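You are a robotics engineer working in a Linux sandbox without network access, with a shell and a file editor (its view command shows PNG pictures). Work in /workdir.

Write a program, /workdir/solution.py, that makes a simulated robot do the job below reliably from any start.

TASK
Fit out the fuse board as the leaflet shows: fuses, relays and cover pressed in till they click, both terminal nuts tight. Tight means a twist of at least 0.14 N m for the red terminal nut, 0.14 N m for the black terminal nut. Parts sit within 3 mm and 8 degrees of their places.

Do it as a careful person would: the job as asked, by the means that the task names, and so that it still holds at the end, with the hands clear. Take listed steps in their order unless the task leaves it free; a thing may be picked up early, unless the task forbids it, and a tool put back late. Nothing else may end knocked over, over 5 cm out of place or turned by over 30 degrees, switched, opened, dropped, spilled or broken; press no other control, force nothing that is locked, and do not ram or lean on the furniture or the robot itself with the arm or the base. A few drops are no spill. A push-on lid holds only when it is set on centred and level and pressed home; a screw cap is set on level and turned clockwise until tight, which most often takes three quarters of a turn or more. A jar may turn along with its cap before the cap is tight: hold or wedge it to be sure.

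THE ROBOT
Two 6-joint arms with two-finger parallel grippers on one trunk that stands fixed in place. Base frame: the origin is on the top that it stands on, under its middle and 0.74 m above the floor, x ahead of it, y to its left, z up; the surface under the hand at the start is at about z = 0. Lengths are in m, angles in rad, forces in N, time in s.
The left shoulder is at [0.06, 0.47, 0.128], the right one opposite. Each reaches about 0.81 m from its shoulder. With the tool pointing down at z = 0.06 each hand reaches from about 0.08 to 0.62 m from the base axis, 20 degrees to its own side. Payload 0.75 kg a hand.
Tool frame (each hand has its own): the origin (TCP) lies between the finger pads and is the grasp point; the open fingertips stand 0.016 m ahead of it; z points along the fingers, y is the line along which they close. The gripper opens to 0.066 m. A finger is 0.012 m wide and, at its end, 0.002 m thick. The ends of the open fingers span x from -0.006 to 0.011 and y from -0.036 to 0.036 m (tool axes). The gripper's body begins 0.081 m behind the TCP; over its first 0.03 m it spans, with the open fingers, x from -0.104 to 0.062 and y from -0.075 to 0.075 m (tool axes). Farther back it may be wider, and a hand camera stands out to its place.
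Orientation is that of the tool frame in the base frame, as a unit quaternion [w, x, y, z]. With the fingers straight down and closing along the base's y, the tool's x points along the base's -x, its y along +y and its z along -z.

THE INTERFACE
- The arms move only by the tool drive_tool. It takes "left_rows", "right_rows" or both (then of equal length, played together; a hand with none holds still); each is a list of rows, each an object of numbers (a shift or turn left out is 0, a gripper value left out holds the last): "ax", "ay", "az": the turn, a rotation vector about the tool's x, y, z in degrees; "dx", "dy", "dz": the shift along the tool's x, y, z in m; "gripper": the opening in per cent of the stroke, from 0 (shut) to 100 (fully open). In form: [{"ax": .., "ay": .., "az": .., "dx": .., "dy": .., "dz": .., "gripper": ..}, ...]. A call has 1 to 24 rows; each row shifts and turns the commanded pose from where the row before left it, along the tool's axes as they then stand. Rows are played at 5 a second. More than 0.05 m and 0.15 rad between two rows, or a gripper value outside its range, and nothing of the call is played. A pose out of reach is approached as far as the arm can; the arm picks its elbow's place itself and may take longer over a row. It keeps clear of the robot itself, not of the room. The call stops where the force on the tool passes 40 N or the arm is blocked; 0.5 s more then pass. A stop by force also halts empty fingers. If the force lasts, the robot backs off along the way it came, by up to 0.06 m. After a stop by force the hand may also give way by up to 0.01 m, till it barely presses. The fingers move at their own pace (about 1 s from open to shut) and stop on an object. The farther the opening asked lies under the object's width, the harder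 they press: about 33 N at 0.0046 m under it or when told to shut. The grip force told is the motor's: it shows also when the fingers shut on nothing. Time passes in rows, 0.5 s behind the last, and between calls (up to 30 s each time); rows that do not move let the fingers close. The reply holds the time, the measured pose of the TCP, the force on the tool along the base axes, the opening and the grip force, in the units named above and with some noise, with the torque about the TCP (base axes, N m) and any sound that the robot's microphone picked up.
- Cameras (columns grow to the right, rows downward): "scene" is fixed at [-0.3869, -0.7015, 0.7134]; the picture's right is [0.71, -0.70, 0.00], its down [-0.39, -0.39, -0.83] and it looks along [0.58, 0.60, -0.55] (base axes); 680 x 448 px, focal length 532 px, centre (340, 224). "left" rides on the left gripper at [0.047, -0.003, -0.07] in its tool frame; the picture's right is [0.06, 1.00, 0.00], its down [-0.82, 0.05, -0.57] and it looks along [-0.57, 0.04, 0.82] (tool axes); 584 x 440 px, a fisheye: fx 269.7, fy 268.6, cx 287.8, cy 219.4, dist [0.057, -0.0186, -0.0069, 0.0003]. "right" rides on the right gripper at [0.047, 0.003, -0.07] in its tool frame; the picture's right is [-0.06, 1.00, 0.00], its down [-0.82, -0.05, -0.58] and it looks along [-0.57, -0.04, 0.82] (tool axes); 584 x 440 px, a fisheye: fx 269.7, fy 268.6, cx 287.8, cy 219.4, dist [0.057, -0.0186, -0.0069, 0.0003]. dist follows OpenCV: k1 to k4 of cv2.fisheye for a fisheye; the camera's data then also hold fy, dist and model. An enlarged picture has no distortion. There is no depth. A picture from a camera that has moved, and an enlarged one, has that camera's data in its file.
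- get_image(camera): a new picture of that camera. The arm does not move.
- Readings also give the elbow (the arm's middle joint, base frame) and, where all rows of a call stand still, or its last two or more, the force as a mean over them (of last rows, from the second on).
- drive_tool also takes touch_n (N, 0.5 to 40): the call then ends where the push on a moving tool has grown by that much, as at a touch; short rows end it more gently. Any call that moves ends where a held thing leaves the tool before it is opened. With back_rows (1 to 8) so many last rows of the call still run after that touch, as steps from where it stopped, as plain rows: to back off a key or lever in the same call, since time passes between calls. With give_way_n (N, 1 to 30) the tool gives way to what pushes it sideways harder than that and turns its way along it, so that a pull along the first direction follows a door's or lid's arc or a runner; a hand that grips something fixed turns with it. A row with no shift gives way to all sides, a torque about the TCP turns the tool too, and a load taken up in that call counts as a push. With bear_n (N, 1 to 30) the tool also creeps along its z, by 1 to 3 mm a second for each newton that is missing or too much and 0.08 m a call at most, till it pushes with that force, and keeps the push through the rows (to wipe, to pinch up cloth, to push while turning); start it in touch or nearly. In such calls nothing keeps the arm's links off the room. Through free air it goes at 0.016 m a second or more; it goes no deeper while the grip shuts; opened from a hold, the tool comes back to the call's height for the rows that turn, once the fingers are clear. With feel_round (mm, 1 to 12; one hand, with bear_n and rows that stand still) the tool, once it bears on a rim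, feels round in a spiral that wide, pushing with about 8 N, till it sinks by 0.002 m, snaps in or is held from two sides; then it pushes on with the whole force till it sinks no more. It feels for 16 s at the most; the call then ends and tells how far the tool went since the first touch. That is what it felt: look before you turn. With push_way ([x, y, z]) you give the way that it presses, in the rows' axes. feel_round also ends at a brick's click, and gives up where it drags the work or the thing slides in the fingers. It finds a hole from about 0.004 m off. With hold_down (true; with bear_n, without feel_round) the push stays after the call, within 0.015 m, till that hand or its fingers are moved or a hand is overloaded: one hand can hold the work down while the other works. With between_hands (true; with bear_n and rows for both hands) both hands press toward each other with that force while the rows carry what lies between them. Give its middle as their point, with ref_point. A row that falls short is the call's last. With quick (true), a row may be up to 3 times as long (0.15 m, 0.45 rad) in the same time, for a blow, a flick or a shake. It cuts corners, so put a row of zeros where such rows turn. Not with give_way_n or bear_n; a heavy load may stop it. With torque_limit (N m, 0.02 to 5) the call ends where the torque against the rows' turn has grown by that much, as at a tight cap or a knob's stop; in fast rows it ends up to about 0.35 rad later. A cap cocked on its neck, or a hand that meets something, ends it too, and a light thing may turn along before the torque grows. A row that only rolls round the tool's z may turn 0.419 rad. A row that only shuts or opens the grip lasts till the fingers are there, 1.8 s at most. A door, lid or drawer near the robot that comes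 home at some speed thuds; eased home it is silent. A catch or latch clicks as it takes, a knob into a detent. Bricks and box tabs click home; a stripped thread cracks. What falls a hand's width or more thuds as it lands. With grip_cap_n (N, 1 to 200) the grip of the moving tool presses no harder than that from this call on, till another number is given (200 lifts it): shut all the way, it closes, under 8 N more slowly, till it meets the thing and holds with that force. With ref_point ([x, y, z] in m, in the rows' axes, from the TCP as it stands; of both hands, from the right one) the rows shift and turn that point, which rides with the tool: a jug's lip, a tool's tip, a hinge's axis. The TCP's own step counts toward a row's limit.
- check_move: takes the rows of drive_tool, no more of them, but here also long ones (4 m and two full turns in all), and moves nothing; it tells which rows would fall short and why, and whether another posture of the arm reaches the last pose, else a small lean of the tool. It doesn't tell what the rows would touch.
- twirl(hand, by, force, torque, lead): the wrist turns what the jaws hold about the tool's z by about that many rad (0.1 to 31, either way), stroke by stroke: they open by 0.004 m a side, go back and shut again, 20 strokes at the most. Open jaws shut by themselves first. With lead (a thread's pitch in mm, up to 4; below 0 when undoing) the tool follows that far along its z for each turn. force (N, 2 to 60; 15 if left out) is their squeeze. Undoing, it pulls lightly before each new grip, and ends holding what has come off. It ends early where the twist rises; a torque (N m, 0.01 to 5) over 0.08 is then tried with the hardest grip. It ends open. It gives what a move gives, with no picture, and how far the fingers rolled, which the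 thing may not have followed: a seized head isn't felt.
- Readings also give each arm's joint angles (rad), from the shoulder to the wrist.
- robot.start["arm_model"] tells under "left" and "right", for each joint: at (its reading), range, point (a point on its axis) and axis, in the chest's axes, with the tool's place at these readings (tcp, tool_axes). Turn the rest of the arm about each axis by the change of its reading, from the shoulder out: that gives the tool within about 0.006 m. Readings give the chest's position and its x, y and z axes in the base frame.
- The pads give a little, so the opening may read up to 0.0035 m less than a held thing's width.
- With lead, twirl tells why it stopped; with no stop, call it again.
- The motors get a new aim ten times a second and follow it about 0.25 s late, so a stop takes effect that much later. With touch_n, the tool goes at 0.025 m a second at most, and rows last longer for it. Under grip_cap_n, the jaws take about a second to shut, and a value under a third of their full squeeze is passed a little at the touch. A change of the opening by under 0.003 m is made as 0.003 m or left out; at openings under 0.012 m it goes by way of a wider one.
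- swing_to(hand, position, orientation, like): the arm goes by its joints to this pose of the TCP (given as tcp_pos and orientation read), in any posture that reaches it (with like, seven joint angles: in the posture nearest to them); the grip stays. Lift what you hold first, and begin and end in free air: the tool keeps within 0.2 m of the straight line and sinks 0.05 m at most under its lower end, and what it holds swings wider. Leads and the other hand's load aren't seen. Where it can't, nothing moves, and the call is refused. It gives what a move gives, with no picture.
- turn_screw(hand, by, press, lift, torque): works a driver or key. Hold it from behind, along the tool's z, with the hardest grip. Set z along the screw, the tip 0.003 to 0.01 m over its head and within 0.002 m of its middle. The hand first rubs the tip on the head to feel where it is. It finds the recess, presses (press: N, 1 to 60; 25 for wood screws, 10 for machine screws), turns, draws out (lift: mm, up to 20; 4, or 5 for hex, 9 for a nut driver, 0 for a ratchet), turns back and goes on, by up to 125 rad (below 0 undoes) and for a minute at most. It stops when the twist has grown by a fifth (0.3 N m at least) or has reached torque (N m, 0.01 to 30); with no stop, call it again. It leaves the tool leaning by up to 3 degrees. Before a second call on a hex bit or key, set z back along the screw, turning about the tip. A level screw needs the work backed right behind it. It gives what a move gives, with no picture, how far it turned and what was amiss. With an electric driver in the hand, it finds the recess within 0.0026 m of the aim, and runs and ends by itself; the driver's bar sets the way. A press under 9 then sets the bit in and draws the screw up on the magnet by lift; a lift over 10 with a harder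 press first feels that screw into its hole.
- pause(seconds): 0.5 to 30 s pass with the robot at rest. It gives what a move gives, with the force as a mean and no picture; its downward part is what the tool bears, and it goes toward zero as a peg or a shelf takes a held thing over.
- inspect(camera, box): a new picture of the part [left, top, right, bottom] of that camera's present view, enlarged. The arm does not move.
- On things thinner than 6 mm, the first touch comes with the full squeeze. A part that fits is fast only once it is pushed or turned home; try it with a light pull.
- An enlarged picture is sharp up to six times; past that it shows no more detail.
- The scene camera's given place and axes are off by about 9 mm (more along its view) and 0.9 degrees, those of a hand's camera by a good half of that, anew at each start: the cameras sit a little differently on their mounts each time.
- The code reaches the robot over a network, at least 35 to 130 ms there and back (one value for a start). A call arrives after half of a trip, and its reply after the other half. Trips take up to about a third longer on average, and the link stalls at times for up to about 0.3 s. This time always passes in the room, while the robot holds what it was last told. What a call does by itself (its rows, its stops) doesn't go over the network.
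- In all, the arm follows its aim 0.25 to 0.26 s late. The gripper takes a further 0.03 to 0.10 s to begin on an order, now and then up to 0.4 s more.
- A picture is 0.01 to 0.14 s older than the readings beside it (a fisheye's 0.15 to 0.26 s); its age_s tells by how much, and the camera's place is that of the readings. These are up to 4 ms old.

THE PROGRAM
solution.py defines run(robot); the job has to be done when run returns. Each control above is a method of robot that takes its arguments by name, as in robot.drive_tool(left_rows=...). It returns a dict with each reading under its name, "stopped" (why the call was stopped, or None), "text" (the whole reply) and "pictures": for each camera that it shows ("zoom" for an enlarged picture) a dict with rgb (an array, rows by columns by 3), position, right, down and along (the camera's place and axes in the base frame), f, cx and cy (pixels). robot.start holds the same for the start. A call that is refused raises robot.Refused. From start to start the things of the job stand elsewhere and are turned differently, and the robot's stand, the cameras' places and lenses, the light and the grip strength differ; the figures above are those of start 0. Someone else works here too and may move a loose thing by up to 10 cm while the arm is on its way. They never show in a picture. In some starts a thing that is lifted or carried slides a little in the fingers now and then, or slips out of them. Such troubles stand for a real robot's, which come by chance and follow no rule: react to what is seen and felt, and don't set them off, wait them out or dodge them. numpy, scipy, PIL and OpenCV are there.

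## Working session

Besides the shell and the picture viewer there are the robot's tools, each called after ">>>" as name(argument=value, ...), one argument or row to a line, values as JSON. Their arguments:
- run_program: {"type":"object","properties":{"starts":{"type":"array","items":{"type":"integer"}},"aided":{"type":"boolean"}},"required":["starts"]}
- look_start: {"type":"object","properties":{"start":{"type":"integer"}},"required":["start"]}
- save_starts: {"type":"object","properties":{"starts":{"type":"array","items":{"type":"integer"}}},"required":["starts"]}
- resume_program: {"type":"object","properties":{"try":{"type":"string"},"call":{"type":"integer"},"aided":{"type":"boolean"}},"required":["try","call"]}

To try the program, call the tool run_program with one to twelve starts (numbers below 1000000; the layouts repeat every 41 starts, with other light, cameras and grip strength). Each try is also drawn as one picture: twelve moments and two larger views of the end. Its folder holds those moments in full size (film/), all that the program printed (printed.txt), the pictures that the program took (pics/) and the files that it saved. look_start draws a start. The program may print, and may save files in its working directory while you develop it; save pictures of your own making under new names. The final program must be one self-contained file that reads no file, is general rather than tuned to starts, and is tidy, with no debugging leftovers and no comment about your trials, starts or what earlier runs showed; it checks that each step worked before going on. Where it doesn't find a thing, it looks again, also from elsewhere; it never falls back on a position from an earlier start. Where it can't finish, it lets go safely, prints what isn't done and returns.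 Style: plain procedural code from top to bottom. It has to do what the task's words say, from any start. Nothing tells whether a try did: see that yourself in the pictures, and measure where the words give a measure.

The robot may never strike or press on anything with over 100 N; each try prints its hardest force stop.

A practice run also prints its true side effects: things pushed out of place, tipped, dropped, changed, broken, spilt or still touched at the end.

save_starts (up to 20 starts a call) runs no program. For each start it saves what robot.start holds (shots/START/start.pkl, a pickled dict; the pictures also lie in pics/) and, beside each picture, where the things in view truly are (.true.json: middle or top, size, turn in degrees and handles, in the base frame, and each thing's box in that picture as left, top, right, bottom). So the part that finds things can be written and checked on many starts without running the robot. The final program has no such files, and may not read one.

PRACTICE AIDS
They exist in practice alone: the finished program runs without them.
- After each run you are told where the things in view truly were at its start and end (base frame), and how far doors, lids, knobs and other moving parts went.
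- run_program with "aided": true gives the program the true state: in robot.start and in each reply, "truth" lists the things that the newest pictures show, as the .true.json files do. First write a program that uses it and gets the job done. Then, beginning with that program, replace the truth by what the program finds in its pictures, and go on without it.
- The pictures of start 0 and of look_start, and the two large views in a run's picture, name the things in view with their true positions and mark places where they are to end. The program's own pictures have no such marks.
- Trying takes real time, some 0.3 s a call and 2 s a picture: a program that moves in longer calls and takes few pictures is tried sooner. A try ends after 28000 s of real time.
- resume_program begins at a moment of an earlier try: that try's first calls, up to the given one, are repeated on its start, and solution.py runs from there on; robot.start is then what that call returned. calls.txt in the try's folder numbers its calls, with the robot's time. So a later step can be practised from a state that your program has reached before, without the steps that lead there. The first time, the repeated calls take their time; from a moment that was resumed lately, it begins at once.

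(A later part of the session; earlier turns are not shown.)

```bash
cd /workdir; cat src/p4_space* src/p5_survey*
```

```text
# ---------------------------------------------------------------- room to move

def spheres(x, y, z, radius):
    return np.stack(grid(x, y, z, [radius]), -1) * MM


HAND_BODY = np.vstack([
    spheres([-13, 13], np.linspace(-65, 65, 9), [-93], 15), spheres([-84, -62, -40], [-8, 8], [-110], 24),
    spheres([-70], [0], [-140], 30), spheres([50], [-6, 6], [-84], 17), spheres([0], [0], [-135, -165, -200], 45)])
HAND_CORNERS = np.array([[-0.084, 0, -0.11], [-0.07, 0, -0.14], [0, 0.065, -0.093], [0, -0.065, -0.093]])
FOREARM_BODY = spheres([0], [0], np.linspace(0, 260, 7), 42)
FOOT_PLATE = box(0, 0, 102, 42.3, -128, -118)


def finger_spheres(width):
    tips = finger_points(width, np.array([0, 3, 6, 10, 14, 19, 24, 30]) * MM, np.linspace(0, 1, 5))
    roots = finger_points(width, np.arange(38, 80, 9) * MM, np.linspace(0, 1, 5))
    return np.vstack([np.c_[points, np.full(len(points), radius)]
                      for group, radius in ((tips, 0), (roots, 5 * MM)) for points in group])


def obstacle(pose, solid, rounding=0.0):
    middle = pose @ shift(*solid.mean(0))
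    half = (solid[1] - solid[0]) / 2
    return Record(inward=inverse(middle), half=half, rounding=rounding, middle=middle[:3, 3],
                  reach=np.abs(middle[:3, :3]) @ half + rounding + 0.04)


def foot_plates(arm):
    """The four poses of the strips that make up an arm's eight-sided foot."""
    return arm.shoulder @ from_twist(arm.errors[FOOT]) @ spin(Z, np.arange(4) * 45 * DEG)


def obstacles_for(job, arm, ignore=None, planning=False):
    """All that an arm must keep clear of. Plans reckon with the other arm at rest."""
    other = job.arms[1] if arm is job.arms[0] else job.arms[0]
    upper, fore, tool = link_poses(other, other.rest if planning else other.joints)
    found = [obstacle(upper, box(0, 0, 0, 0, 0, 306), 0.06), obstacle(fore, box(0, 0, 0, 0, 0, 300), 0.06),
             obstacle(tool, box(-20, 0, 80, 70, -200, 0), 0.03),
             obstacle(np.eye(4), box(0, 0, 0, 0, 0, 900), 0.028), obstacle(np.eye(4), box(0, 0, 22, 22, 0, 60), 0.028),
             obstacle(arm.shoulder, box(-50, 0, 75, 25, -128, 0), 0.05)]
    found += [obstacle(pose, FOOT_PLATE, 0.003) for pose in foot_plates(arm)]
    found += [obstacle(pose, solid) for pose, solids in job.fixtures.values() for solid in solids]
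    return found + [obstacle(part.pose, solid) for part in job.parts
                    if part.pose is not None and part is not ignore and part is not arm.held
                    for solid in part.kind.solids]


def gaps(centres, radii, obstacles, floor=0.0):
    """The least distance of each set of spheres from the table and the obstacles, up to 4 cm."""
    points, sizes = centres.reshape(-1, 3), np.broadcast_to(radii, centres.shape[:-1]).ravel()
    gap = np.minimum(points[:, 2] - sizes - floor, 0.04)
    low, high = points.min(0) - sizes.max(), points.max(0) + sizes.max()
    x, y, z = np.ascontiguousarray(points.T)
    for thing in obstacles:
        if (thing.middle + thing.reach < low).any() or (thing.middle - thing.reach > high).any():
            continue
        near = np.flatnonzero(z - sizes < thing.middle[2] + thing.reach[2])
        near = near[(np.abs(x[near] - thing.middle[0]) < thing.reach[0] + sizes[near])
                    & (np.abs(y[near] - thing.middle[1]) < thing.reach[1] + sizes[near])]
        beyond = np.abs(carry(thing.inward, points[near])) - thing.half
        distance = length(np.maximum(beyond, 0)) + np.minimum(beyond.max(1), 0)
        gap[near] = np.minimum(gap[near], distance - thing.rounding - sizes[near])
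    return gap.reshape(centres.shape[:-1]).min(-1)


def clearance(arm, joints, width, obstacles, load=None, fingers=True):
    """The room around the arm at each set of joint readings; load: points of a held part, in the tool frame."""
    result = np.full(len(joints), -1.0)
    usable = joint_room(joints) > -0.1
    if usable.any():
        _, fore, tool = link_poses(arm, joints[usable])
        hand = np.vstack([HAND_BODY] + [finger_spheres(width)] * fingers + ([] if load is None else [np.c_[load, 0 * load[:, 0]]]))
        centres = np.concatenate([carry(tool, hand[:, :3]), carry(fore, FOREARM_BODY[:, :3])], 1)
        corners = carry(inverse(fore) @ tool, HAND_CORNERS)
        off_forearm = 2 * (length(corners - np.clip(corners, [0, 0, 0], [0, 0, 0.26])).min(1) - 0.055)
        result[usable] = np.minimum(off_forearm, gaps(centres, np.r_[hand[:, 3], FOREARM_BODY[:, 3]], obstacles))
    return result


def load_of(arm):
    return None if arm.held is None else carry(arm.in_hand, arm.held.kind.skin)


def effort(start, goal):
    return (np.abs(goal - start) * [2, 2, 2, 1, 1, 0.6]).sum(-1)


def route_is_free(arm, route, obstacles, margin):
    """Whether a route keeps a margin from everything, but for its ends, where the margin grows."""
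    joints = np.vstack([np.linspace(start, end, int(effort(start, end) / 0.09) + 2) for start, end in zip(route, route[1:])])
    room = clearance(arm, joints, arm.width, obstacles, load_of(arm))
    needed = np.minimum(room[0] + margin * effort(joints[0], joints), room[-1] + margin * effort(joints[-1], joints))
    return (room >= np.minimum(needed - 0.002, margin)).all() and (room[1:-1] > -1).all()


def ways_out(arm, joints):
    """Postures above and behind a posture."""
    tool, ways = tool_pose(arm, joints), np.array([0.03, 0.07, 0.14])
    raised = solve_joints(arm, np.concatenate([shift(z=ways) @ tool, tool @ shift(z=-ways)]))
    lifted = joints - np.outer([0.02, 0.15, 0.35, 0.6], np.eye(6)[1])
    return [way for way in [*raised, *lifted, joints - 0.25 * np.eye(6)[4]] if joint_room(way) > -0.05]


def travel(job, arm, goal, opening=None):
    """Go to a set of joint readings, lifting the arm over whatever is in the way."""
    obstacles = obstacles_for(job, arm)
    for margin in (0.025, 0.008, 0.002):
        exits, entries = ([way for way in ways_out(arm, end) if route_is_free(arm, [end, way], obstacles, margin)]
                          for end in (arm.joints, goal))
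        routes = sorted(([first, last] for first in exits for last in entries),
                        key=lambda route: effort(np.array([arm.joints, *route]), np.array([*route, goal])).sum())
        for index in job.random.integers(len(routes), size=120) if routes else ():
            first, last = routes[index]
            middle = first + job.random.uniform(0.2, 0.8) * (last - first) + job.random.normal([0, -0.3, 0, 0, 0, 0], 0.35)
            routes.append([first, np.clip(middle, JOINT_LOW, JOINT_HIGH), last])
        for route in [[], *routes]:
            if route_is_free(arm, [arm.joints, *route, goal], obstacles, margin) and allowed(arm, [*route, goal]):
                return follow(arm, [*route, goal], opening)
    raise Setback(f"the {arm.name} arm finds no free way")


def use(job, arm):
    """Get the other arm out of this one's way."""
    other = job.arms[1] if arm is job.arms[0] else job.arms[0]
    if effort(other.joints, other.rest) > 0.4:
        travel(job, other, other.rest)


def viewpoints(arm, target, distance, slants):
    """Joint readings from which the camera sees a point just above the fingertips, and the camera's places."""
    bearing, slant, roll = grid(np.arange(12) * 30 * DEG, np.array(slants) * DEG, np.arange(18) * 20 * DEG)
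    camera = (shift(*target) @ spin(Z, bearing) @ spin(Y, slant) @ shift(z=distance)
              @ spin(X, np.pi) @ spin(Z, roll) @ spin(X, -17 * DEG))
    joints = solve_joints(arm, camera @ inverse(arm.mount @ from_twist(arm.errors[MOUNT])))
    reachable = joint_room(joints) > 0.05
    return joints[reachable], camera[reachable, :3, 3]


# ---------------------------------------------------------------- calibration on the board

def misfits(arm, sightings, values):
    """How badly a place of the board and a set of the arm's errors explain each sighting."""
    joints, errors = np.array([s.joints for s in sightings]), values[3:]
    tools = tool_pose(arm, joints, errors)
    objects = np.where(np.array([s.of_board for s in sightings])[:, None, None], on_table(*values[:3]), tools)
    seen = tools @ arm.mount @ from_twist(errors[MOUNT]) @ np.array([s.seen for s in sightings])
    return np.einsum("nij,nj->ni", np.array([s.weight for s in sightings]), to_twist(inverse(seen) @ objects))


def calibrate(job):
    """Find the board's place and the arms' errors that best explain all sightings of the board and the fingers."""
    values = np.r_[job.board_place, job.arms[0].errors, job.arms[1].errors]
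    prior = np.r_[1, 1, 1, ERROR_SPREAD ** -2, ERROR_SPREAD ** -2]
    for tolerated in (1000, 15, 5):
        normal, pull = np.diag(prior), -prior * np.r_[0, 0, 0, values[3:]]
        for arm, own in zip(job.arms, (np.r_[0:25], np.r_[0:3, 25:47])):
            sightings = [s for s in job.sightings if s.arm is arm]
            if sightings:
                now = misfits(arm, sightings, values[own])
                slopes = np.stack([misfits(arm, sightings, values[own] + 1e-6 * e) - now for e in np.eye(25)], -1) / 1e-6
                trust = 1 / (1 + (length(now) / tolerated) ** 2)
                normal[np.ix_(own, own)] += np.einsum("n,nki,nkj->ij", trust, slopes, slopes)
                pull[own] -= np.einsum("n,nki,nk->i", trust, slopes, now)
        values = values + np.linalg.solve(normal, pull)
    job.board_place, job.board = values[:3], on_table(*values[:3])
    job.arms[0].errors, job.arms[1].errors = values[3:].reshape(2, -1)


def add_sighting(job, view, fit, of_board):
    floor = np.diag(np.r_[[0.08 * DEG] * 3, [0.3 * MM if of_board else 0.1 * MM] * 3] ** 2)
    doubt = 4 * inverse(fit.knowledge + np.eye(6)) + floor
    job.sightings.append(Record(arm=view.arm, joints=view.joints, of_board=of_board,
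                                seen=inverse(view.pose) @ fit.pose, weight=np.linalg.cholesky(inverse(doubt)).T))


def sight_fingers(job, view):
    """Calibrate the camera's mount on the open fingers."""
    model, shot, tool = finger_model(view.width), (view, view.grey, np.ones_like(view.free)), tool_pose(view.arm, view.joints)
    depth, turn = grid(np.arange(-15, 16, 3) * MM, np.array([-1.5, 0, 1.5]) * DEG)
    fits = [fit_edges(model, guess, [shot], [6, 4, 3, 2, 1.5], np.r_[[0.02] * 3, [0.005] * 3], 0.1)
            for guess in search_edges(model, tool @ shift(z=depth) @ spin(Z, turn), shot, 44)]
    best = max(fits, key=lambda fit: fit.matched)
    if best.share > 0.6:
        add_sighting(job, view, best, False)
    return best


def board_shot(job, view):
    """A view with the parts that may hide the board masked out."""
    free = view.free.copy()
    for part in job.parts:
        if part.pose is not None and part.kind is not COVER:
            pose = tool_pose(view.arm, view.joints) @ view.arm.in_hand if part is view.arm.held else part.pose
            paint_hull(free, pixels_of(view, carry(pose, part.kind.skin)), 0, 2)
    return view, view.grey, free


def fit_board(job, view, wide=False):
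    """Where the board is as this view has it, or None."""
    shot = board_shot(job, view)

    def best_fit(guesses):
        fits = [fit_edges(BOARD, guess, [shot], [5, 4, 3, 3, 2, 2, 1.5], np.r_[[0.05] * 3, [0.02] * 3]) for guess in guesses]
        return max(fits, key=lambda fit: fit.matched * fit.share)

    if len(visible_edges(BOARD, job.board, view, shot[2]).pixels) < (330 if wide else 140):
        return None
    if wide:
        height, yaw = grid(np.arange(-2, 3) * 0.008, np.arange(-4, 5) * 2 * DEG)
        best = best_fit(search_edges(BOARD_OUTLINE, job.board @ shift(z=height) @ spin(Z, yaw), shot, 44, 4))
        best = best_fit(best.pose @ shift(x=np.array([-0.033, 0, 0.033])))
    else:
        best = best_fit([job.board, *search_edges(BOARD, [job.board], shot, 8)])
    return best if best.share > 0.62 and best.matched > 100 else None


# ---------------------------------------------------------------- maps of the table

MAP_STEP = 0.003
MAP_X, MAP_Y = np.arange(-0.1, 0.72, MAP_STEP), np.arange(-0.62, 0.68, MAP_STEP)


def table_map(views, images, height):
    """The views' images laid on a level plane and merged; rows run along x and columns along y."""
    points = np.stack(np.meshgrid(MAP_X, MAP_Y, [height], indexing="ij"), -1)[:, :, 0]
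    total, weights = 0, 0
    for view, image in zip(views, images):
        pixels = pixels_of(view, points)
        weight = sample(view.free, pixels) * unit(view.pose[:3, 3] - points)[..., 2] ** 6
        total, weights = total + weight * sample(image, pixels), weights + weight
    return (total / (weights + 0.002)).astype(np.float32)


def best_rectangle(evidence, size, yaws, region):
    """The place and turn at which a rectangle stands out most from its surroundings in a table map."""
    x, y = np.meshgrid(MAP_X, MAP_Y, indexing="ij")
    allowed = (x > region[0]) & (x < region[1]) & (y > region[2]) & (y < region[3])
    reach = np.arange(-70, 71) * MAP_STEP
    best = -np.inf, None
    for yaw in yaws:
        along = np.abs(reach[:, None] * np.cos(yaw) + reach * np.sin(yaw)) - size[0] / 2
        across = np.abs(reach * np.cos(yaw) - reach[:, None] * np.sin(yaw)) - size[1] / 2
        beyond = np.maximum(along, across)
        inside, around = beyond < 0, (beyond > 0) & (beyond < 0.02)
        kernel = (inside / inside.sum() - 0.7 * around / around.sum()).astype(np.float32)
        scores = np.where(allowed, cv2.filter2D(evidence, -1, kernel), -np.inf)
        if scores.max() > best[0]:
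            best = scores.max(), np.array([x.flat[scores.argmax()], y.flat[scores.argmax()], yaw])
    return best


def darkness(view):
    return np.clip((np.percentile(view.grey, 80) - view.grey) / 0.8, 0, 1)


def centred_on_print(views, sheet):
    """Slide the leaflet sideways until its four columns of pictures lie where the views show them."""
    across, up = np.meshgrid(np.arange(-0.28, 0.281, 0.004), np.arange(0.03, 0.25, 0.008))
    spots = carry(sheet, np.stack([across, up, 0 * up], -1))
    shades = np.array([sample(darkness(view), pixels_of(view, spots)) for view in views])
    weights = np.array([sample(view.free, pixels_of(view, spots)) * (unit(view.pose[:3, 3] - spots) @ sheet[:3, 2]) ** 2
                        for view in views])
    profile = (weights * shades).sum((0, 1)) / (weights.sum((0, 1)) + 0.1)
    scores = np.convolve(profile, 0.3 - np.cos(np.linspace(-4 * np.pi, 4 * np.pi, 103)), "valid")
    return sheet @ shift(x=across[0, 51 + scores.argmax()])


def find_leaflet(job, views):
    """Find the leaning plane on which the views agree about the print, and the sheet's place along it."""
    across, up = np.meshgrid(np.arange(-0.48, 0.48, 0.008), np.arange(0.025, 0.28, 0.008))
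    points = np.stack([across, up, 0 * up], -1)
    prints = [np.clip(blur(view.grey, 2) - blur(view.grey, 7), -0.15, 0.15) * (blur(view.free, 7) > 0.97) for view in views]

    def agreement(x, yaw):
        spots = carry(on_table(x, 0, yaw) @ LEAFLET_SHEET, points)
        seen = np.array([sample(image, pixels_of(view, spots)) for view, image in zip(views, prints)])
        columns = ((seen.sum(0) ** 2 - (seen ** 2).sum(0)) / np.maximum((seen != 0).sum(0), 1)).sum(0)
        return np.convolve(columns, np.ones(52), "same")

    x, yaw = 0.6, -90 * DEG
    for step, count in ((0.014, 10), (0.004, 3)):
        steps = np.arange(-count, count + 1) * step
        x, yaw = max(zip(*grid(x + steps, yaw + 3.5 * steps[np.abs(steps) < 0.08])), key=lambda place: agreement(*place).max())
    sums = agreement(x, yaw)
    sheet = on_table(x, 0, yaw) @ shift(x=across[0, sums > 0.95 * sums.max()].mean()) @ LEAFLET_SHEET
    job.fixtures["leaflet"], job.leaflet_found = (centred_on_print(views, sheet), [LEAFLET_SOLID]), True


# ---------------------------------------------------------------- looking around

def sight_board(job, view):
    """Let a view improve the calibration, if the board or the open fingers show in it."""
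    seen = [sighting.of_board for sighting in job.sightings if sighting.arm is view.arm]
    if seen.count(False) < 3 and view.width > 0.06:
        sight_fingers(job, view)
        calibrate(job)
        place_view(view)
    if "board" not in job.fixtures:
        evidence = table_map([view], [darkness(view)], 0.02)
        _, job.board_place = best_rectangle(evidence, (0.28, 0.144), np.arange(-126, -53, 3) * DEG, (0.15, 0.5, -0.3, 0.3))
        job.board = on_table(*job.board_place)
    fit = fit_board(job, view, wide=seen.count(True) < 3)
    if fit is not None:
        add_sighting(job, view, fit, True)
        calibrate(job)
        job.fixtures["board"] = job.board, BOARD_SOLIDS + RACK_SOLIDS
        place_view(view)
    return fit


def glance(job, arm, target, distance, slants, unlike=(), room=0.02):
    """Look at a point from the handiest free place, and from another side than the given views. None if there is none."""
    joints, eyes = viewpoints(arm, target, distance, slants)
    costs = effort(arm.joints, joints) + 0.3 / (joint_room(joints) + 0.2) + job.random.normal(0, 0.6 * job.setbacks, len(joints))
    for view in unlike:
        costs += 60 * np.maximum(unit(eyes - target) @ unit(view.pose[:3, 3] - target) - 0.75, 0)
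    obstacles, order = obstacles_for(job, arm, planning=True), np.argsort(costs)
    for first in range(0, len(order), 40):
        some = order[first:first + 40]
        sight_lines = target + np.linspace(0.03 / distance, 1, 14)[:, None] * (eyes[some] - target)[:, None]
        free = clearance(arm, joints[some], STROKE, obstacles, load_of(arm)) > room
        free &= (gaps(sight_lines, 0, obstacles) > 0.004) | (gaps(target[None, None], 0, obstacles, -1) < -0.012)
        for goal in joints[some[free]]:
            if allowed(arm, [arm.rest, goal + ELBOW_SLACK]):
                use(job, arm)
                travel(job, arm, goal, None if arm.held else STROKE)
                view = look(arm)
                sight_board(job, view)
                view.balanced, view.blobs, view.target = balanced(job, view), {}, target
                return view
    return None


def survey(job):
    """Calibrate both arms on the board and find the leaflet. Returns the views taken."""
    job.fixtures = {"leaflet": (on_table(0.47, 0, -90 * DEG) @ LEAFLET_SHEET, [LEAFLET_SOLID * [2.5, 1, 1]]),
                    "unseen": (np.eye(4), [box(300, 0, 400, 700, -70, 70)])}
    views = []
    for arm in job.arms:
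        own = []
        for _ in range(9):
            seen = sum(sighting.of_board and sighting.arm is arm for sighting in job.sightings)
            if seen >= 4:
                break
            target = job.board[:3, 3] + [0, 0, 0.03] if seen else np.r_[job.random.normal([0.3, -0.03], 0.02 * len(own)), 0]
            view = glance(job, arm, target, 0.23 if seen else 0.35, [10, 25, 40] if seen else [5, 15], own[-3:])
            own += [view] if view else []
        if seen < 2:
            raise Setback(f"the {arm.name} hand's camera does not find the board")
        views += own + [glance(job, arm, np.array([0.56, 0.08 * arm.side, 0.08]), 0.36, [35, 50])]
    views = [view for view in views if view]
    for view in views:
        place_view(view)
    find_leaflet(job, views)
    del job.fixtures["unseen"]
    return views
```

```bash
cd /workdir; cat src/p6_parts*
```

```text
# ---------------------------------------------------------------- finding the parts

HUES = {"red": 2, "orange": 23, "yellow": 49, "green": 131, "blue": -138, "cream": 47, "black": 0, "clear": -165}
DIRECTIONS = circle(0, 0, 1)
PRINT_WIDTH = 0.009


def balanced(job, view):
    """A view's picture in shares of the bare table's colour."""
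    pixels = np.stack(grid(*[np.arange(0, size, 5.0) for size in view.grey.shape[::-1]]), -1)
    x, y, _ = carry(inverse(job.board), point_at_height(view, pixels, 0)).T
    bare = ((sample(view.free, pixels) > 0.9) & (np.abs(x + 0.05) < 0.55) & (np.abs(y + 0.05) < 0.3)
            & ((np.abs(x + 0.1) > 0.27) | (np.abs(y) > 0.085)))
    colours = sample(view.rgb, pixels[bare] if bare.sum() > 100 else pixels)
    return (view.rgb / np.median(colours[colours.sum(1) >= np.median(colours.sum(1))], 0)).astype(np.float32)


def chroma(image, colour):
    """Each pixel's colour as a complex number that is real for the given hue, and its brightness."""
    red, green, blue = np.moveaxis(blur(image, 0.9 if colour in ("cream", "clear") else 0.5), -1, 0)
    return (red - (green + blue) / 2 + 0.866j * (green - blue)) * np.exp(-1j * HUES[colour] * DEG), (red + green + blue) / 3


def outline_image(view, colour):
    """A picture that rises from a part of this colour toward its surroundings."""
    tint, level = chroma(view.balanced, colour)
    if colour == "black":
        return 2 * level
    own = tint.real - np.minimum(np.abs(tint.imag), np.maximum(tint.real, 0)) * (colour != "clear")
    return (own * {"green": -2.4, "cream": -6, "clear": -12}.get(colour, -1.5)).astype(np.float32)


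def likeness(image, colour):
    """How strongly each pixel shows a colour, and which pixels count as having it."""
    tint, level = chroma(image, colour)
    level = np.maximum(level, 0.12)
    tint /= level + 0.1
    along, aside = tint.real.astype(np.float32), np.abs(tint.imag)
    if colour == "black":
        shade = -np.log(level)
        sharp = np.hypot(*np.gradient(blur(shade, 0.6))) > 0.1
        bulk = grown(opened(closed(level < 0.55, 2), 3), 1)
        return shade, (level < 0.55) & (np.abs(tint) < 0.13) & grown(sharp, 1) & bulk
    if colour == "cream":
        return 5 * along, (along > 0.06) & (aside < 0.6 * along) & (level > 0.35) & ~grown(np.abs(tint) > 0.3, 3)
    return along, (along > 0.3) & (aside < (0.5 if colour in ("green", "blue") else 0.2) * along)


def paint_solid(mask, view, pose, solid, value, grow):
    """Paint a box as the fisheye bends it."""
    x, y, z = np.linspace(*solid, 2 if length(solid[1] - solid[0]) < 0.06 else 7).T
    for x_span in zip(x, x[1:]):
        for y_span in zip(y, y[1:]):
            corners = carry(inverse(view.pose) @ pose, np.stack(grid(x_span, y_span, z[[0, -1]]), -1))
            if (unit(corners)[:, 2] > 0.2).all():
                paint_hull(mask, project(view.lens, corners), value, grow)


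def open_pixels(job, view, colour):
    """Where a part of this colour can be told from the fingers and the fixed things."""
    free, (sheet, _) = view.free.copy(), job.fixtures["leaflet"]
    solids = {"black": BOARD_SOLIDS[:3] + HOUSINGS, "clear": BOARD_SOLIDS[:2], "cream": RACK_SOLIDS + BOARD_SOLIDS[-4:]}.get(colour, BOARD_SOLIDS[-4:])
    for solid in solids:
        paint_solid(free, view, job.board, solid, 0, 2)
    for pose in np.concatenate([foot_plates(arm) for arm in job.arms]) if colour == "black" else ():
        paint_solid(free, view, pose, FOOT_PLATE, 0, 1)
    if job.leaflet_found:
        paint_solid(free, view, sheet, LEAFLET_FACE, 0, 0)
    return free


def print_on(view, mask):
    """The white print between patches of a fuse's colour, where they are together no larger than one fuse."""
    between = closed(mask, int(PRINT_WIDTH / 2 * view.lens.focal[0] / max(view.pose[2, 3] - 0.03, 0.13)))
    between &= grown(view.balanced.min(2) > 0.55, 2)
    _, labels, stats, middles = cv2.connectedComponentsWithStats((mask | between).astype(np.uint8))
    scales = length(point_at_height(view, middles, 0.012) - view.pose[:3, 3]) / view.lens.focal[0]
    return between & (stats[:, cv2.CC_STAT_AREA] * scales ** 2 < 900 * MM ** 2)[labels]


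def blobs_in(job, view, colour):
    """Patches of a colour that are about as large as a part, with their extents in all directions."""
    strength, mask = likeness(view.balanced, colour)
    free = open_pixels(job, view, colour)
    mask = closed(mask & (free > 0), 2) if colour == "black" else opened(closed(mask & (free > 0), 1), 1)
    if colour in FUSE_COLOURS:
        mask |= print_on(view, mask)
    blobs = []
    for contour in cv2.findContours(mask.astype(np.uint8), cv2.RETR_EXTERNAL, cv2.CHAIN_APPROX_SIMPLE)[0]:
        hull, (left, top, width, height) = cv2.convexHull(contour), cv2.boundingRect(contour)
        spot = point_at_height(view, [left + (width - 1) / 2, top + (height - 1) / 2], 0.012)
        scale = length(spot - view.pose[:3, 3]) / view.lens.focal[0]
        if cv2.contourArea(hull) * scale ** 2 < 120 * MM ** 2 or max(width, height) * scale > 0.07 or scale > 2.3 * MM:
            continue
        corner = np.maximum([left - 6, top - 6], 0)
        crop = np.s_[corner[1]:top + height + 6, corner[0]:left + width + 6]
        values, usable = strength[crop], free[crop] > 0
        own = cv2.fillConvexPoly(np.zeros(values.shape, np.uint8), hull - corner, 1) > 0
        ring = grown(own, 4) & ~grown(own, 2) & usable
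        inside, outside = np.median(values[own]), np.median(values[ring]) if ring.any() else np.inf
        if inside - outside < 0.22 or colour == "black" and np.percentile(values[own], 85) < 1.08:
            continue
        fine = blur(cv2.resize(values, None, fx=3, fy=3), 2)
        brink = (np.hypot(*np.gradient(fine)) > 0.03 * (inside - outside)) & (cv2.Laplacian(fine, -1) < 0)
        brink &= np.kron(grown(own, 1) & usable, np.ones((3, 3), bool)) & (fine > 0.3 * inside + 0.7 * outside)
        if brink.sum() < 30:
            continue
        outline = (np.argwhere(brink)[:, ::-1] - 1) / 3 + corner
        reach = outline @ DIRECTIONS.T
        whole = sample(free, outline[reach.argmax(0)] + 2 * DIRECTIONS) > 0.99
        blobs.append(Record(view=view, extents=reach.max(0) + 0.2, whole=whole,
                            scale=scale, spot=spot, ray=unit(spot - view.pose[:3, 3])))
    return blobs


def meeting_point(blobs):
    """The point nearest to the blobs' lines of sight; one line alone meets the usual height of a part."""
    across = [np.eye(3) - np.outer(blob.ray, blob.ray) for blob in blobs]
    level = np.diag([0, 0, 0.003])
    return np.linalg.solve(sum(across) + level, sum(a @ blob.spot for a, blob in zip(across, blobs)) + level @ blobs[0].spot)


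def group_blobs(blobs):
    """Sets of blobs from different views that show the same thing, the best attested first."""
    groups = []
    while True:
        best = []
        for index, first in enumerate(blobs):
            for second in blobs[index + 1:]:
                if second.view is not first.view and length(second.spot - first.spot) < 0.06:
                    point = meeting_point([first, second])
                    near = {id(b.view): b for b in blobs if length(np.cross(b.ray, point - b.spot)) < 4 * MM + 2.5 * b.scale}
                    if -0.006 < point[2] < 0.055 and len(near) > len(best):
                        best = list(near.values())
        if len(best) < 2:
            return groups
        groups.append(best)
        blobs = [blob for blob in blobs if not any(blob is taken for taken in best)]


def outline_misfit(kind, blobs, poses):
    """Move each pose to where the blobs put it; return the poses and how badly their outlines then fit, in mm."""
    poses = poses.copy()
    for _ in range(2):
        normal, pull, misfit = np.eye(3) * 3000, 0, 0
        for blob in blobs:
            ways = DIRECTIONS[blob.whole]
            gap = blob.extents[blob.whole] - (pixels_of(blob.view, carry(poses, kind.hull)) @ ways.T).max(1)
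            gap -= kind.model.rounding / blob.scale
            move = gap @ ways @ inverse(ways.T @ ways + 0.1 * np.eye(2))
            misfit += np.minimum(np.abs(gap - move @ ways.T), 5).sum(1)
            middle = poses[:, :3, 3].mean(0)
            slopes = (pixels_of(blob.view, middle + 1e-5 * np.eye(3)) - pixels_of(blob.view, middle[None])) / 1e-5 @ ways.T
            normal, pull = normal + slopes @ slopes.T, pull + gap @ slopes.T
        poses[:, :3, 3] += pull @ inverse(normal)
    return poses, misfit / max(sum(blob.whole.sum() * MM / blob.scale for blob in blobs), 1)


def rest_poses(kind, yaws):
    """The ways a kind lies on the table, about the middle of its body."""
    return spin(Z, np.array(yaws) * DEG) @ shift(z=-kind.rest[2, 3]) @ kind.rest


def distance_from_others(job, colour, points):
    things = [*job.fixtures.values(), *((part.pose, part.kind.solids) for part in job.parts
                                        if part.pose is not None and part.colour != colour)]
    return gaps(points[None], 0, [obstacle(pose, solid) for pose, solids in things for solid in solids], -1)[0]


def laid_flat(kind, pose):
    """The nearest pose in which a part lies on the table on one of its faces."""
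    up = pose[2, :3]
    face = up * (np.abs(up) == np.abs(up).max())
    pose = pose @ from_twist(np.r_[unit(np.cross(face, up)) * np.arccos(min(length(face), 1)), 0, 0, 0])
    return shift(z=-carry(pose, kind.skin)[:, 2].min()) @ pose


def fit_outlines(job, kind, blobs, in_the_open):
    """The pose of the body that best explains some blobs, and its misfit in mm. Lying at rest is preferred."""
    middle = shift(*meeting_point(blobs))
    poses, misfits = outline_misfit(kind, blobs, middle @ rest_poses(kind, np.arange(0, 180, 180 if kind is NUT else 2)))
    resting = poses[misfits.argmin()]
    misfit = misfits.min() + max(abs(resting[2, 3] - kind.rest[2, 3]) / MM - 3, 0) / 8
    if resting[2, 3] - kind.rest[2, 3] < (3 if kind is FUSE else 5) * MM:
        resting[2, 3] += 0.75 * (kind.rest[2, 3] - resting[2, 3])
    lenience = 0.12 if kind is FUSE and not in_the_open else 0.6
    if misfit < 0.15 + lenience:
        return resting, misfit
    turns = from_twist(np.c_[Rotation.random(1500, job.random).as_rotvec(), np.zeros((1500, 3))])
    poses, misfits = outline_misfit(kind, blobs, np.concatenate([middle @ turns, resting[None]]))
    for spread in (8, 4, 2, 1):
        best = poses[np.argsort(misfits)[:8]]
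        twists = job.random.normal(0, np.r_[[spread * DEG] * 3, 0, 0, 0], (240, 6))
        poses, misfits = outline_misfit(kind, blobs, np.concatenate([best, np.repeat(best, 30, 0) @ from_twist(twists)]))
    return (poses[misfits.argmin()], misfits.min() + lenience) if misfits.min() + lenience < misfit else (resting, misfit)


def leg_evidence(kind, pose, blobs):
    """Whether the views show (above 0) or deny the edges of a part's blades or pins in this pose."""
    rises = [np.zeros(20)]
    for blob in blobs:
        view, shown = blob.view, outline_misfit(kind, [blob], pose[None])[0][0]
        beside = view.free.copy()
        paint_hull(beside, pixels_of(view, carry(shown, box_corners(kind.solids[0]))), 0, 2)
        edges = visible_edges(kind.legs, shown, view, beside)
        if len(edges.pixels):
            across, along = edges.across[:, None], edges.across[:, None, ::-1] * [1, -1]
            line = edges.pixels[:, None] + np.arange(-3, 3.1)[:, None] * across
            profiles = [sample(view.balanced, line + k * along) for k in (-1.5, 0, 1.5)]
            steps = length(sum(profiles)[:, 2:] - sum(profiles)[:, :-2]) / 3
            sharpness = steps.max(1) - steps.min(1) - 0.5 * length(profiles[0] - profiles[2]).mean(1)
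            rises.append(np.clip(sharpness, 0, 0.25) - 0.045)
    return np.concatenate(rises).mean()


def choose_end(job, kind, pose, blobs):
    """Turn a fitted body so that its legs are where the views and the ground allow. Also tells how sure that is."""
    poses = pose @ kind.ends
    ground = [obstacle(job.board, solid) for solid in job.fixtures["board"][1]]
    room = gaps(carry(poses, kind.skin), 0, ground) / MM
    scores = np.array([leg_evidence(kind, pose, blobs) for pose in poses]) - 0.02 * np.maximum(np.abs(room) - 4, 0)
    if kind is not FUSE:
        scores += 0.1 * poses[:, 2, 2]
    return poses[scores.argmax()], np.diff(np.sort(scores))[-1]


def standing_relay(job, blobs):
    """The pose of the black relay if it stands where the blobs are. They take in its shadow, so its edges are traced."""
    views = [blob.view for blob in sorted(blobs, key=lambda blob: blob.scale / (blob.whole.mean() + 0.01))[:3]]
    shots = [(view, outline_image(view, "black"), open_pixels(job, view, "black")) for view in views]
    trials = [[fit_edges(RELAY.model, start, [shot], [3, 2, 2, 1.5], np.r_[0.005, 0.005, 0.1, 0.003, 0.003, 0.001], 0.12, np.eye(4))
               for shot in shots for start in search_edges(RELAY.model, [guess], shot, 8)]
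              for guess in on_table(*meeting_point(blobs)[:2], np.arange(0, 180, 15) * DEG) @ RELAY.rest]
    good = max(([fit for fit in fits if fit.share > 0.7] for fits in trials), key=lambda fits: sum(fit.matched for fit in fits))
    if len(good) < 2 or sum(fit.matched for fit in good) < 110:
        return None
    twists = [to_twist(inverse(good[0].pose) @ fit.pose) for fit in good]
    return good[0].pose @ from_twist(np.average(twists, 0, [fit.matched for fit in good]))


def identify(job, colour, blobs):
    """Which kind of part a group of blobs shows and how it lies, or None. What leans on nothing must lie flat."""
    kinds = {kind.name: kind for named, kind, _ in STEPS if named == colour}.values()
    in_the_open = distance_from_others(job, colour, meeting_point(blobs)[None]) > 0.026
    pose, misfit, kind = standing_relay(job, blobs) if colour == "black" else None, 0.5, RELAY
    if pose is None:
        pose, misfit, kind = min(((*fit_outlines(job, kind, blobs, in_the_open), kind) for kind in kinds), key=lambda fit: fit[1])
    if misfit > (2.0 if colour in ("black", "cream") else 3.5):
        return None
    pose, sureness = choose_end(job, kind, pose, blobs)
    pose = shift(z=max(-carry(pose, kind.skin)[:, 2].min() - 0.5 * MM, 0)) @ pose
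    edges = carry(pose, np.vstack([kind.model.edges, kind.legs.edges])[:, :3])
    flat = in_the_open or distance_from_others(job, colour, edges) > 0.005
    return Record(kind=kind, pose=laid_flat(kind, pose) if flat else pose, flat=flat, misfit=misfit,
                  sureness=sureness * (misfit < 1.4), scale=sorted(blob.scale for blob in blobs)[1])


def cached_blobs(job, view, colour):
    if colour not in view.blobs:
        view.blobs[colour] = blobs_in(job, view, colour)
    return view.blobs[colour]


def points_at(blob, part):
    return part.pose is not None and length(np.cross(blob.ray, part.pose[:3, 3] - blob.spot)) < 0.014


def in_plain_sight(job, view, part):
    eye, middle = view.pose[:3, 3], part.pose[:3, 3]
    pixels = pixels_of(view, carry(part.pose, part.kind.hull))
    return length(eye - middle) < 0.25 and sample(open_pixels(job, view, part.colour), pixels).mean() > 0.6


def note_find(part, find, view):
    part.pose, part.flat, part.sureness, part.scale, part.seen_from = find.pose, find.flat, find.sureness, find.scale, view.pose


def lies_at(part, point, distance):
    return part.pose is not None and length(part.pose[:3, 3] - point) < distance


def update_parts(job, views):
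    """Bring the places of the loose parts up to date with some views.

    A part loses its place if it has gone from there, or if what lies there proves to be of another kind.
    """
    last, cover = views[-1], job.parts[-1]
    for colour in list(HUES)[:-1]:
        parts = [part for part in job.parts if part.colour == colour]
        loose = [part for part in parts if not part.fitted]
        blobs = [blob for view in views for blob in cached_blobs(job, view, colour)] if loose else []
        blobs = [blob for blob in blobs if not any(part.fitted and points_at(blob, part) for part in parts)]
        finds = [find for find in (identify(job, colour, group) for group in group_blobs(blobs)) if find]
        for part in [part for part in loose if part.pose is not None]:
            here = [find for find in finds if lies_at(part, find.pose[:3, 3], 0.018)]
            alike = [find for find in here if find.kind is part.kind]
            if alike:
                if alike[0].scale < max(part.scale, 0.9 * MM):
                    note_find(part, alike[0], last)
            elif here:
                if lies_at(part, last.target, 0.02) or any(other.pose is None and other.kind is here[0].kind for other in loose):
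                    part.pose = None
            elif in_plain_sight(job, last, part) and not any(points_at(blob, part) for blob in cached_blobs(job, last, colour)):
                part.pose = None
        for find in sorted(finds, key=lambda find: find.misfit):
            missing = [part for part in loose if part.pose is None and part.kind is find.kind]
            if missing and not any(lies_at(part, find.pose[:3, 3], 0.018) for part in loose):
                note_find(missing[0], find, last)
    if cover.pose is None or lies_at(cover, last.target, 0.03):
        find_cover(job, cover, views)


def find_cover(job, cover, views):
    """Find the clear cover by its tint, and measure it by its outline."""
    shots = [(view, outline_image(view, "clear"), open_pixels(job, view, "clear")) for view in views]
    tints = [np.clip(-image, -0.3, 0.6) * free * (view.balanced[..., 1] > 0.45) for view, image, free in shots]
    score, place = best_rectangle(table_map(views, tints, 0.03), (0.207, 0.127), np.arange(0, 180, 3) * DEG, (0, 0.65, -0.62, 0.62))
    fit = fit_edges(COVER.model, on_table(*place) @ COVER.rest, shots, [12, 8, 5, 4, 3, 2, 2], np.r_[0.003, 0.003, 0.1, 0.02, 0.02, 0.002], 0.06)
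    if score > 0.25 and fit.matched > 150 and fit.share > 0.4:
        cover.pose, cover.sureness, cover.seen_from = fit.pose, 1.0, views[-1].pose
    else:
        cover.pose = None


def search(job, wanted, views, centre=None):
    """Look over the table, the least seen places first, until the wanted parts have been found."""
    spots = np.stack(grid(np.arange(-0.04, 0.62, 0.03), np.arange(-0.52, 0.6, 0.03), [0.01]), -1)
    worth = (gaps(spots[:, None], 0, obstacles_for(job, job.arms[0], planning=True)) > 0).astype(float)
    if centre is not None:
        worth *= 1 + 20 * (length(spots - centre) < 0.12)
    nearness = np.exp(-(length(spots[:, None] - spots) / 0.11) ** 2)
    views = list(views)
    for _ in range(26):
        if views:
            update_parts(job, views)
        if all(part.pose is not None for part in wanted):
            return
        seen = sum((sample(view.free, pixels_of(view, spots)) * (length(spots - view.pose[:3, 3]) < 0.5) for view in views), 0)
        target = spots[(nearness @ (worth * 0.45 ** seen) * (worth > 0)).argmax()]
        worth *= 1 - 0.7 * np.exp(-(length(spots - target) / 0.06) ** 2)
        near = [view for view in views if length(view.target - target) < 0.1]
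        view = look_at(job, target, 0.32, [10, 25], near, 0.03)
        views += [view] if view else []


def look_at(job, target, distance, slants, unlike, room, arm=None):
    """Glance at a point with the given or else the nearer arm, or with the other if that one cannot."""
    for arm in sorted(job.arms, key=lambda other: (other is not arm, -other.side * (target[1] + 0.04))):
        view = glance(job, arm, target, distance, slants, unlike, room)
        if view:
            return view
    return None


def examine(job, part):
    """Look closely at a part from different sides until it is clear how it lies."""
    views, target = [], part.pose[:3, 3]
    for _ in range(5):
        view = look_at(job, target, 0.26 if part.kind is COVER else 0.16, [12, 27, 42], views[-2:], 0.01, views[0].arm if views else None)
        views += [view] if view else []
        if len(views) > 1:
            update_parts(job, views[-3:])
            if part.pose is None:
                return search(job, [part], views[-2:], target)
            if part.seen_from is views[-1].pose and part.sureness > 0.05 and length(part.pose[:3, 3] - target) < 0.04:
                return
            target = part.pose[:3, 3]
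```

```bash
cd /workdir; cat src/p7_plan*; cat src/p9_job*
```

```text
# ---------------------------------------------------------------- planning a grip
# A grip is the tool's pose in the part's frame.

PAD_END = np.array([4.5, 0, 16.3]) * MM
PAD_POINTS = PAD_END + np.stack(grid(np.linspace(-4, 4, 5), [0], -np.arange(1, 22, 2)), -1) * MM
PAD_PLACES = np.stack(grid(np.arange(-10.5, 10.6, 1.5), [0], np.arange(-10, 12.1, 1)), -1) * MM
APPROACH = 0.035


def grip_turns(across, leans):
    """Turns of the tool: about the part's z, and then leaning (camera upward at positive angles)."""
    across, leans = grid(np.array(across) * DEG, np.array(leans) * DEG)
    return spin(Z, across) @ spin(Y, np.pi + leans)


def fitting_turns(kind):
    """The turns of the tool with which a kind is put on the board, and what each costs."""
    across = np.array({NUT.name: np.arange(0, 360, 30), COVER.name: [0, 180]}.get(kind.name, np.arange(0, 360, 90)))
    leans = np.array({FUSE.name: [-10, 0, 10, 20, 28, *range(36, 52, 3)], NUT.name: [0]}.get(kind.name, [-20, -10, 0, 10, 20, 30, 40, 48]))
    turned, leant = grid(across, leans)
    costs = 0.04 * np.abs(leant - 3) if kind is not FUSE else 0.1 * np.maximum(leant - 42, 0) + 1.5 * (turned % 180 == 90)
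    return grip_turns(across, leans), costs


def jaw_span(kind, grip):
    """The line in a part on which the fingers close, and where on it the pads meet the part."""
    way = grip[:3, 1] if kind is NUT else np.round(grip[:3, 1])
    if way[2] and kind is FUSE:
        return way, np.sort(kind.skin @ way)[[0, -1]]
    return way, np.array([-1, 1]) * (kind.half[0] if kind is NUT else np.abs(way) @ kind.half)


def held_width(kind, grip):
    return np.ptp(jaw_span(kind, grip)[1])


def posture_cost(joints):
    return 0.15 / np.maximum(joint_room(joints), 1e-3)


def firm_grips(kind, turn):
    """The grips with one turn of the tool at which both pads bear on the part, and their costs."""
    way, span = jaw_span(kind, turn)
    grips = shift(*way * span.mean()) @ turn @ shift(*(PAD_PLACES - PAD_END).T)
    counts = []
    for end in span:
        pads = carry(grips, PAD_POINTS + [0, end - span.mean(), 0]) - end * way
        touching = (np.abs(pads) < kind.half - 0.7 * MM).all(2)
        if kind is FUSE and end * way[2] < 0:
            on_blade = touching & (np.abs(np.abs(pads[..., 1]) - BLADE_Y * MM) < 4 * MM)
            counts += [2 * (on_blade & (side * pads[..., 0] > 0)).sum(1) for side in (-1, 1)]
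        counts.append(touching.sum(1))
    count = np.min(counts, 0)
    middle = (pads * touching[..., None]).sum(1) / np.maximum(counts[-1], 1)[:, None]
    costs = 40 / np.maximum(count, 1) + length(0.8 * grips[:, :2, 3] if kind is NUT else 0.3 * middle[:, :2]) / MM
    return grips[count >= 7], costs[count >= 7]


def best_grip(kind, turn, start, goal, obstacles, worth):
    """The best grip for one turn of the tool, if any costs less than it is worth; with the room for the fingers in mm."""
    grips, costs = firm_grips(kind, turn)
    best, width = Record(cost=worth, grip=None), held_width(kind, turn)
    for spare, extra in ((0.012, 0), (0.006, 1)):
        closing = np.vstack([finger_spheres(width + gap)[:160] for gap in (0, spare)])
        at_start, at_goal = np.vstack([closing, finger_spheres(width + spare) - [0, 0, 0.012, 0]]), finger_spheres(width + 0.005)
        lowest = np.minimum(*(carry(pose @ grips, closing[:, :3])[..., 2].min(1) for pose in (start, goal)))
        order = np.argsort(costs)
        for some in np.array_split(order[lowest[order] > 1.1 * MM], 6):
            if len(some) and costs[some[0]] + extra < best.cost:
                room = gaps(carry(start @ grips[some], at_start[:, :3]), at_start[:, 3], obstacles, -1) / MM
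                later = gaps(carry(goal @ grips[some], at_goal[:, :3]), at_goal[:, 3], obstacles, -1) / MM
                tightness = 0.8 * np.maximum(4 - room, 0) + 2 * np.maximum(2 - room, 0) + 0.8 * np.maximum(4 - later, 0)
                total = np.where((room > -0.5) & (later > 1.5), costs[some] + extra + tightness, np.inf)
                if total.min() < best.cost:
                    best = Record(cost=total.min(), grip=grips[some[total.argmin()]], opening=width + spare, room=room[total.argmin()])
    return best


def failures_like(part, tools):
    """How often the fingers have failed to get a part from about these poses of the tool."""
    return sum((tools[:, :3, 2] @ failed[:3, 2] > 0.96) & (np.abs(tools[:, :3, 1] @ failed[:3, 1]) > 0.96)
               & (length(tools[:, :3, 3] - failed[:3, 3]) < 0.03) for failed in part.failed_grips)


def cramp(arm, route):
    """The cost of postures that bring the hand near the arm's own foot; infinite if the robot won't go there."""
    return next((cost for cost, slack in ((0, 1), (4, 0), (8, -0.5)) if allowed(arm, [arm.rest, *route + slack * ELBOW_SLACK])), np.inf)


def plan_move(job, part, start, goals, turns, turn_costs):
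    """The best arm, grip and goal for taking a part from one pose to one of some others, or None."""
    kind, options = part.kind, []
    for arm in job.arms:
        at_start = solve_joints(arm, start @ turns @ shift(z=-0.012))
        for goal in goals:
            at_goal = solve_joints(arm, goal @ turns @ shift(z=-0.012))
            costs = turn_costs + posture_cost(at_start) + posture_cost(at_goal) + 0.1 * effort(at_start, at_goal)
            costs += 2 * np.maximum((start @ turns)[:, 2, 2] + 0.75, 0) + 2 * np.maximum((goal @ turns)[:, 2, 2] + 0.75, 0)
            usable = (costs < 12) & ((start @ turns)[:, 2, 2] < -0.4) & ((goal @ turns)[:, 2, 2] < -0.4)
            costs += 4 * failures_like(part, start @ turns)
            options += [(costs[index], arm, goal, turns[index]) for index in np.flatnonzero(usable)]
    around = {arm.name: obstacles_for(job, arm, part, planning=True) for arm in job.arms}
    best = Record(cost=np.inf)
    for cost, arm, goal, turn in sorted(options, key=lambda option: option[0]):
        if cost + (1.7 if kind is NUT else 1.2) > best.cost:
            break
        obstacles = around[arm.name] + [obstacle(pose, leg) for pose in (start, goal) for leg in kind.solids[1:] if kind is COVER]
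        plan = best_grip(kind, turn, start, goal, obstacles, best.cost - cost)
        if plan.grip is not None:
            pick, place = start @ plan.grip, goal @ plan.grip
            joints = solve_joints(arm, np.array([pick, pick @ shift(z=-APPROACH), shift(z=0.04) @ pick, place, shift(z=0.05) @ place]))
            room = clearance(arm, joints, plan.opening, obstacles, fingers=False)
            if joint_room(joints).min() > 0.03 and (room > [0.005, 0.005, 0.005, 0.014, 0.014]).all():
                plan.cost += cost + cramp(arm, joints[[1, 0, 2]]) + cramp(arm, joints[[4, 3]])
                if plan.cost < best.cost:
                    best = Record(**vars(plan), arm=arm, part=part, turn=turn, start=start, goal=goal)
    return best if np.isfinite(best.cost) else None


def seats(job, part):
    return job.board @ shift(*np.array(part.seat) * MM) @ spin(Z, np.arange(0, 360, 30 if part.kind is NUT else 180) * DEG)


def plan_fitting(job, part, start):
    return plan_move(job, part, start, seats(job, part), *fitting_turns(part.kind))


def free_places(job, part, rest):
    """Poses on the table, turned all ways, with room for the part and the fingers."""
    spots = np.stack(grid(np.arange(0.1, 0.52, 0.025), np.arange(-0.45, 0.46, 0.025), [0.005]), -1)
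    radius = length(carry(rest, part.kind.skin)[:, :2]).max() + (0.005 if part.kind is COVER else 0.03)
    spots = spots[gaps(spots[:, None], radius, obstacles_for(job, job.arms[0], part, planning=True), -1) > 0]
    return (shift(*spots.T[:2])[:, None] @ spin(Z, np.arange(0, 360, 30) * DEG) @ rest).reshape(-1, 4, 4)


def plan_lifts(job, part, rolls):
    """The ways to lift a part, with the fingers square to it or rolled sideways; a fuse also from head to blade tip."""
    turns = grip_turns(np.arange(0, 360, 30 if part.kind is NUT else 90), np.arange(-180, 180, 10))
    if part.kind is FUSE:
        turns = np.concatenate([turns, spin(X, 90 * DEG) @ grip_turns([0, 180], np.arange(-180, 180, 10))])
    turns = (turns[:, None] @ spin(X, np.array(rolls) * DEG)).reshape(-1, 4, 4)
    plans = (plan_move(job, part, part.pose, [shift(z=0.05) @ part.pose], turn[None], 0)
             for turn in turns[(part.pose @ turns)[:, 2, 2] < -0.4])
    return [plan for plan in plans if plan]


def plan_placing(job, part, rest, lifts):
    """A move that leaves a part in some attitude on a free place; if at rest, on one from which it can be fitted."""
    kind, (turns, costs) = part.kind, fitting_turns(part.kind)
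    places = free_places(job, part, rest)
    ease = np.full(len(places), 50.0)
    for arm in job.arms:
        at_seat = np.min([posture_cost(solve_joints(arm, seat @ turns)) for seat in seats(job, part)], 0)
        tools = (places @ inverse(rest) @ kind.rest)[:, None] @ turns
        ease = np.minimum(ease, (posture_cost(solve_joints(arm, tools)) + at_seat + costs + 50 * (tools[..., 2, 2] > -0.6)).min(1))
    ease += 3 * length(places[:, :3, 3] - part.pose[:3, 3]) + job.random.uniform(0, 0.6, len(places))
    ease += 8 * np.maximum(np.abs(places[:, 1, 3]) - 0.3, 0)
    plans = []
    for place in places[np.argsort(ease)[:40]] if lifts else ():
        plan = plan_move(job, part, part.pose, place @ spin(Z, np.arange(2) * np.pi), np.array([lift.turn for lift in lifts]), 0)
        onward = plan and (plan_fitting(job, part, place) if rest is kind.rest else plan)
        plans += [(plan.cost + 2 * onward.cost, plan)] if onward else []
        if len(plans) == 4:
            break
    return min(plans, key=lambda rated: rated[0])[1] if plans else None


def plan_setting_down(job, part):
    """A move that brings a part nearer to being fitted: to rest, on its side, or just out of a tight place as it lies."""
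    lifts = plan_lifts(job, part, [0])
    for rest in part.kind.rests:
        plan = plan_placing(job, part, rest, [lift for lift in lifts if lift.cost < 7])
        if plan:
            return plan
    lifts = sorted(lifts + plan_lifts(job, part, [] if part.kind is NUT else [-15, 15]), key=lambda lift: lift.cost)
    drop = max(carry(part.pose, part.kind.skin)[:, 2].min() - 0.003, 0)
    return plan_placing(job, part, shift(*-part.pose[:2, 3], -drop) @ part.pose, lifts[:5])


# ---------------------------------------------------------------- the job

def name_of(part):
    return f"the {part.colour} {part.kind.name}"


def fit_part(job, part):
    locate(job, part)
    if stands_in_seat(job, part):
        press_with_fingertips(job, part)
    if part.fitted:
        return
    plan = fetch(job, part)
    part.fitted = put_in(job, plan.arm, plan.goal)
    if part.kind is NUT:
        screw_down(plan.arm, plan.goal)
        part.fitted = True
    let_go(plan.arm)
    part.pose = plan.goal
    if not part.fitted:
        press_with_fingertips(job, part)
    if not part.fitted:
        raise Setback("it does not click in")


def unlatched(job):
    """How many of the parts that had clicked in have been heard to come out again."""
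    return sum(part.fitted and part.kind is not NUT for part in job.parts) - latched(job.arms[0])


def check_fitted(job, near):
    """Go over the parts that had clicked in, the nearest first, until the one that has come loose is found."""
    for part in sorted(job.parts, key=lambda part: length(part.pose[:3, 3] - near) if part.fitted else 0):
        if part.fitted and part.kind is not NUT and unlatched(job) > 0:
            part.fitted = False
            try:
                if part.kind is FUSE:
                    examine(job, part)
            finally:
                part.fitted = part.pose is not None and stands_in_seat(job, part)
            if part.fitted:
                press_with_fingertips(job, part)


def free_hands(job):
    """After a setback: put a held part back where it was taken, note a lost one, and lift the hands clear."""
    for arm in job.arms:
        part, tool = arm.held, tool_pose(arm)
        try:
            if holds(arm):
                if tool[2, 3] < 0.1:
                    rise(arm, 0.03)
                set_down(job, arm, arm.plan.start)
            elif part is not None:
                part.pose, part.last_place, arm.held = None, tool[:3, 3] * [1, 1, 0], None
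                set_fingers(arm, arm.plan.opening)
                rise(arm, 0.03)
        except Setback as setback:
            print(f"Could not put {name_of(part)} back: {setback}.")


def persist(job, what, step, tries):
    """Do a step, and try again after a setback, from other places. Tells whether it worked."""
    job.setbacks = 0
    while tries > 0:
        tries -= 1
        try:
            if not any(arm.held for arm in job.arms):
                step()
                return True
        except (Setback, job.robot.Refused, ValueError) as setback:
            print(f"Setback with {what}: {setback}.")
            job.setbacks += 1
            tries -= 4 * isinstance(setback, Lost)
        free_hands(job)
    return False


def make_job(robot):
    sounds = []
    parts = [Record(colour=colour, kind=kind, seat=seat, pose=None, last_place=None, fitted=False, scale=1, sureness=0,
                    flat=True, seen_from=None, failed_grips=[]) for colour, kind, seat in STEPS]
    return Record(robot=robot, arms=[make_arm(robot, "left", 1, sounds), make_arm(robot, "right", -1, sounds)], parts=parts,
                  sightings=[], board_place=np.zeros(3), leaflet_found=False, setbacks=0, random=np.random.default_rng(0))


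def run(robot):
    job = make_job(robot)
    going = persist(job, "the first look round", lambda: search(job, job.parts, survey(job)), 3)
    for _ in range(len(job.parts) + 4):
        part = next((part for part in job.parts if not part.fitted), None)
        if not going or part is None:
            break
        going = (persist(job, name_of(part), lambda: part.fitted or fit_part(job, part), 10)
                 and persist(job, "a loose part", lambda: check_fitted(job, part.pose[:3, 3]), 2))
    for arm in job.arms:
        persist(job, f"the {arm.name} arm's way back", lambda: travel(job, arm, arm.rest), 3)
    undone = [name_of(part) for part in job.parts if not part.fitted] + ["a part that has come loose"] * (unlatched(job) > 0)
    print(f"Not done: {', '.join(undone)}." if undone else "The fuse board is fitted out.")
```

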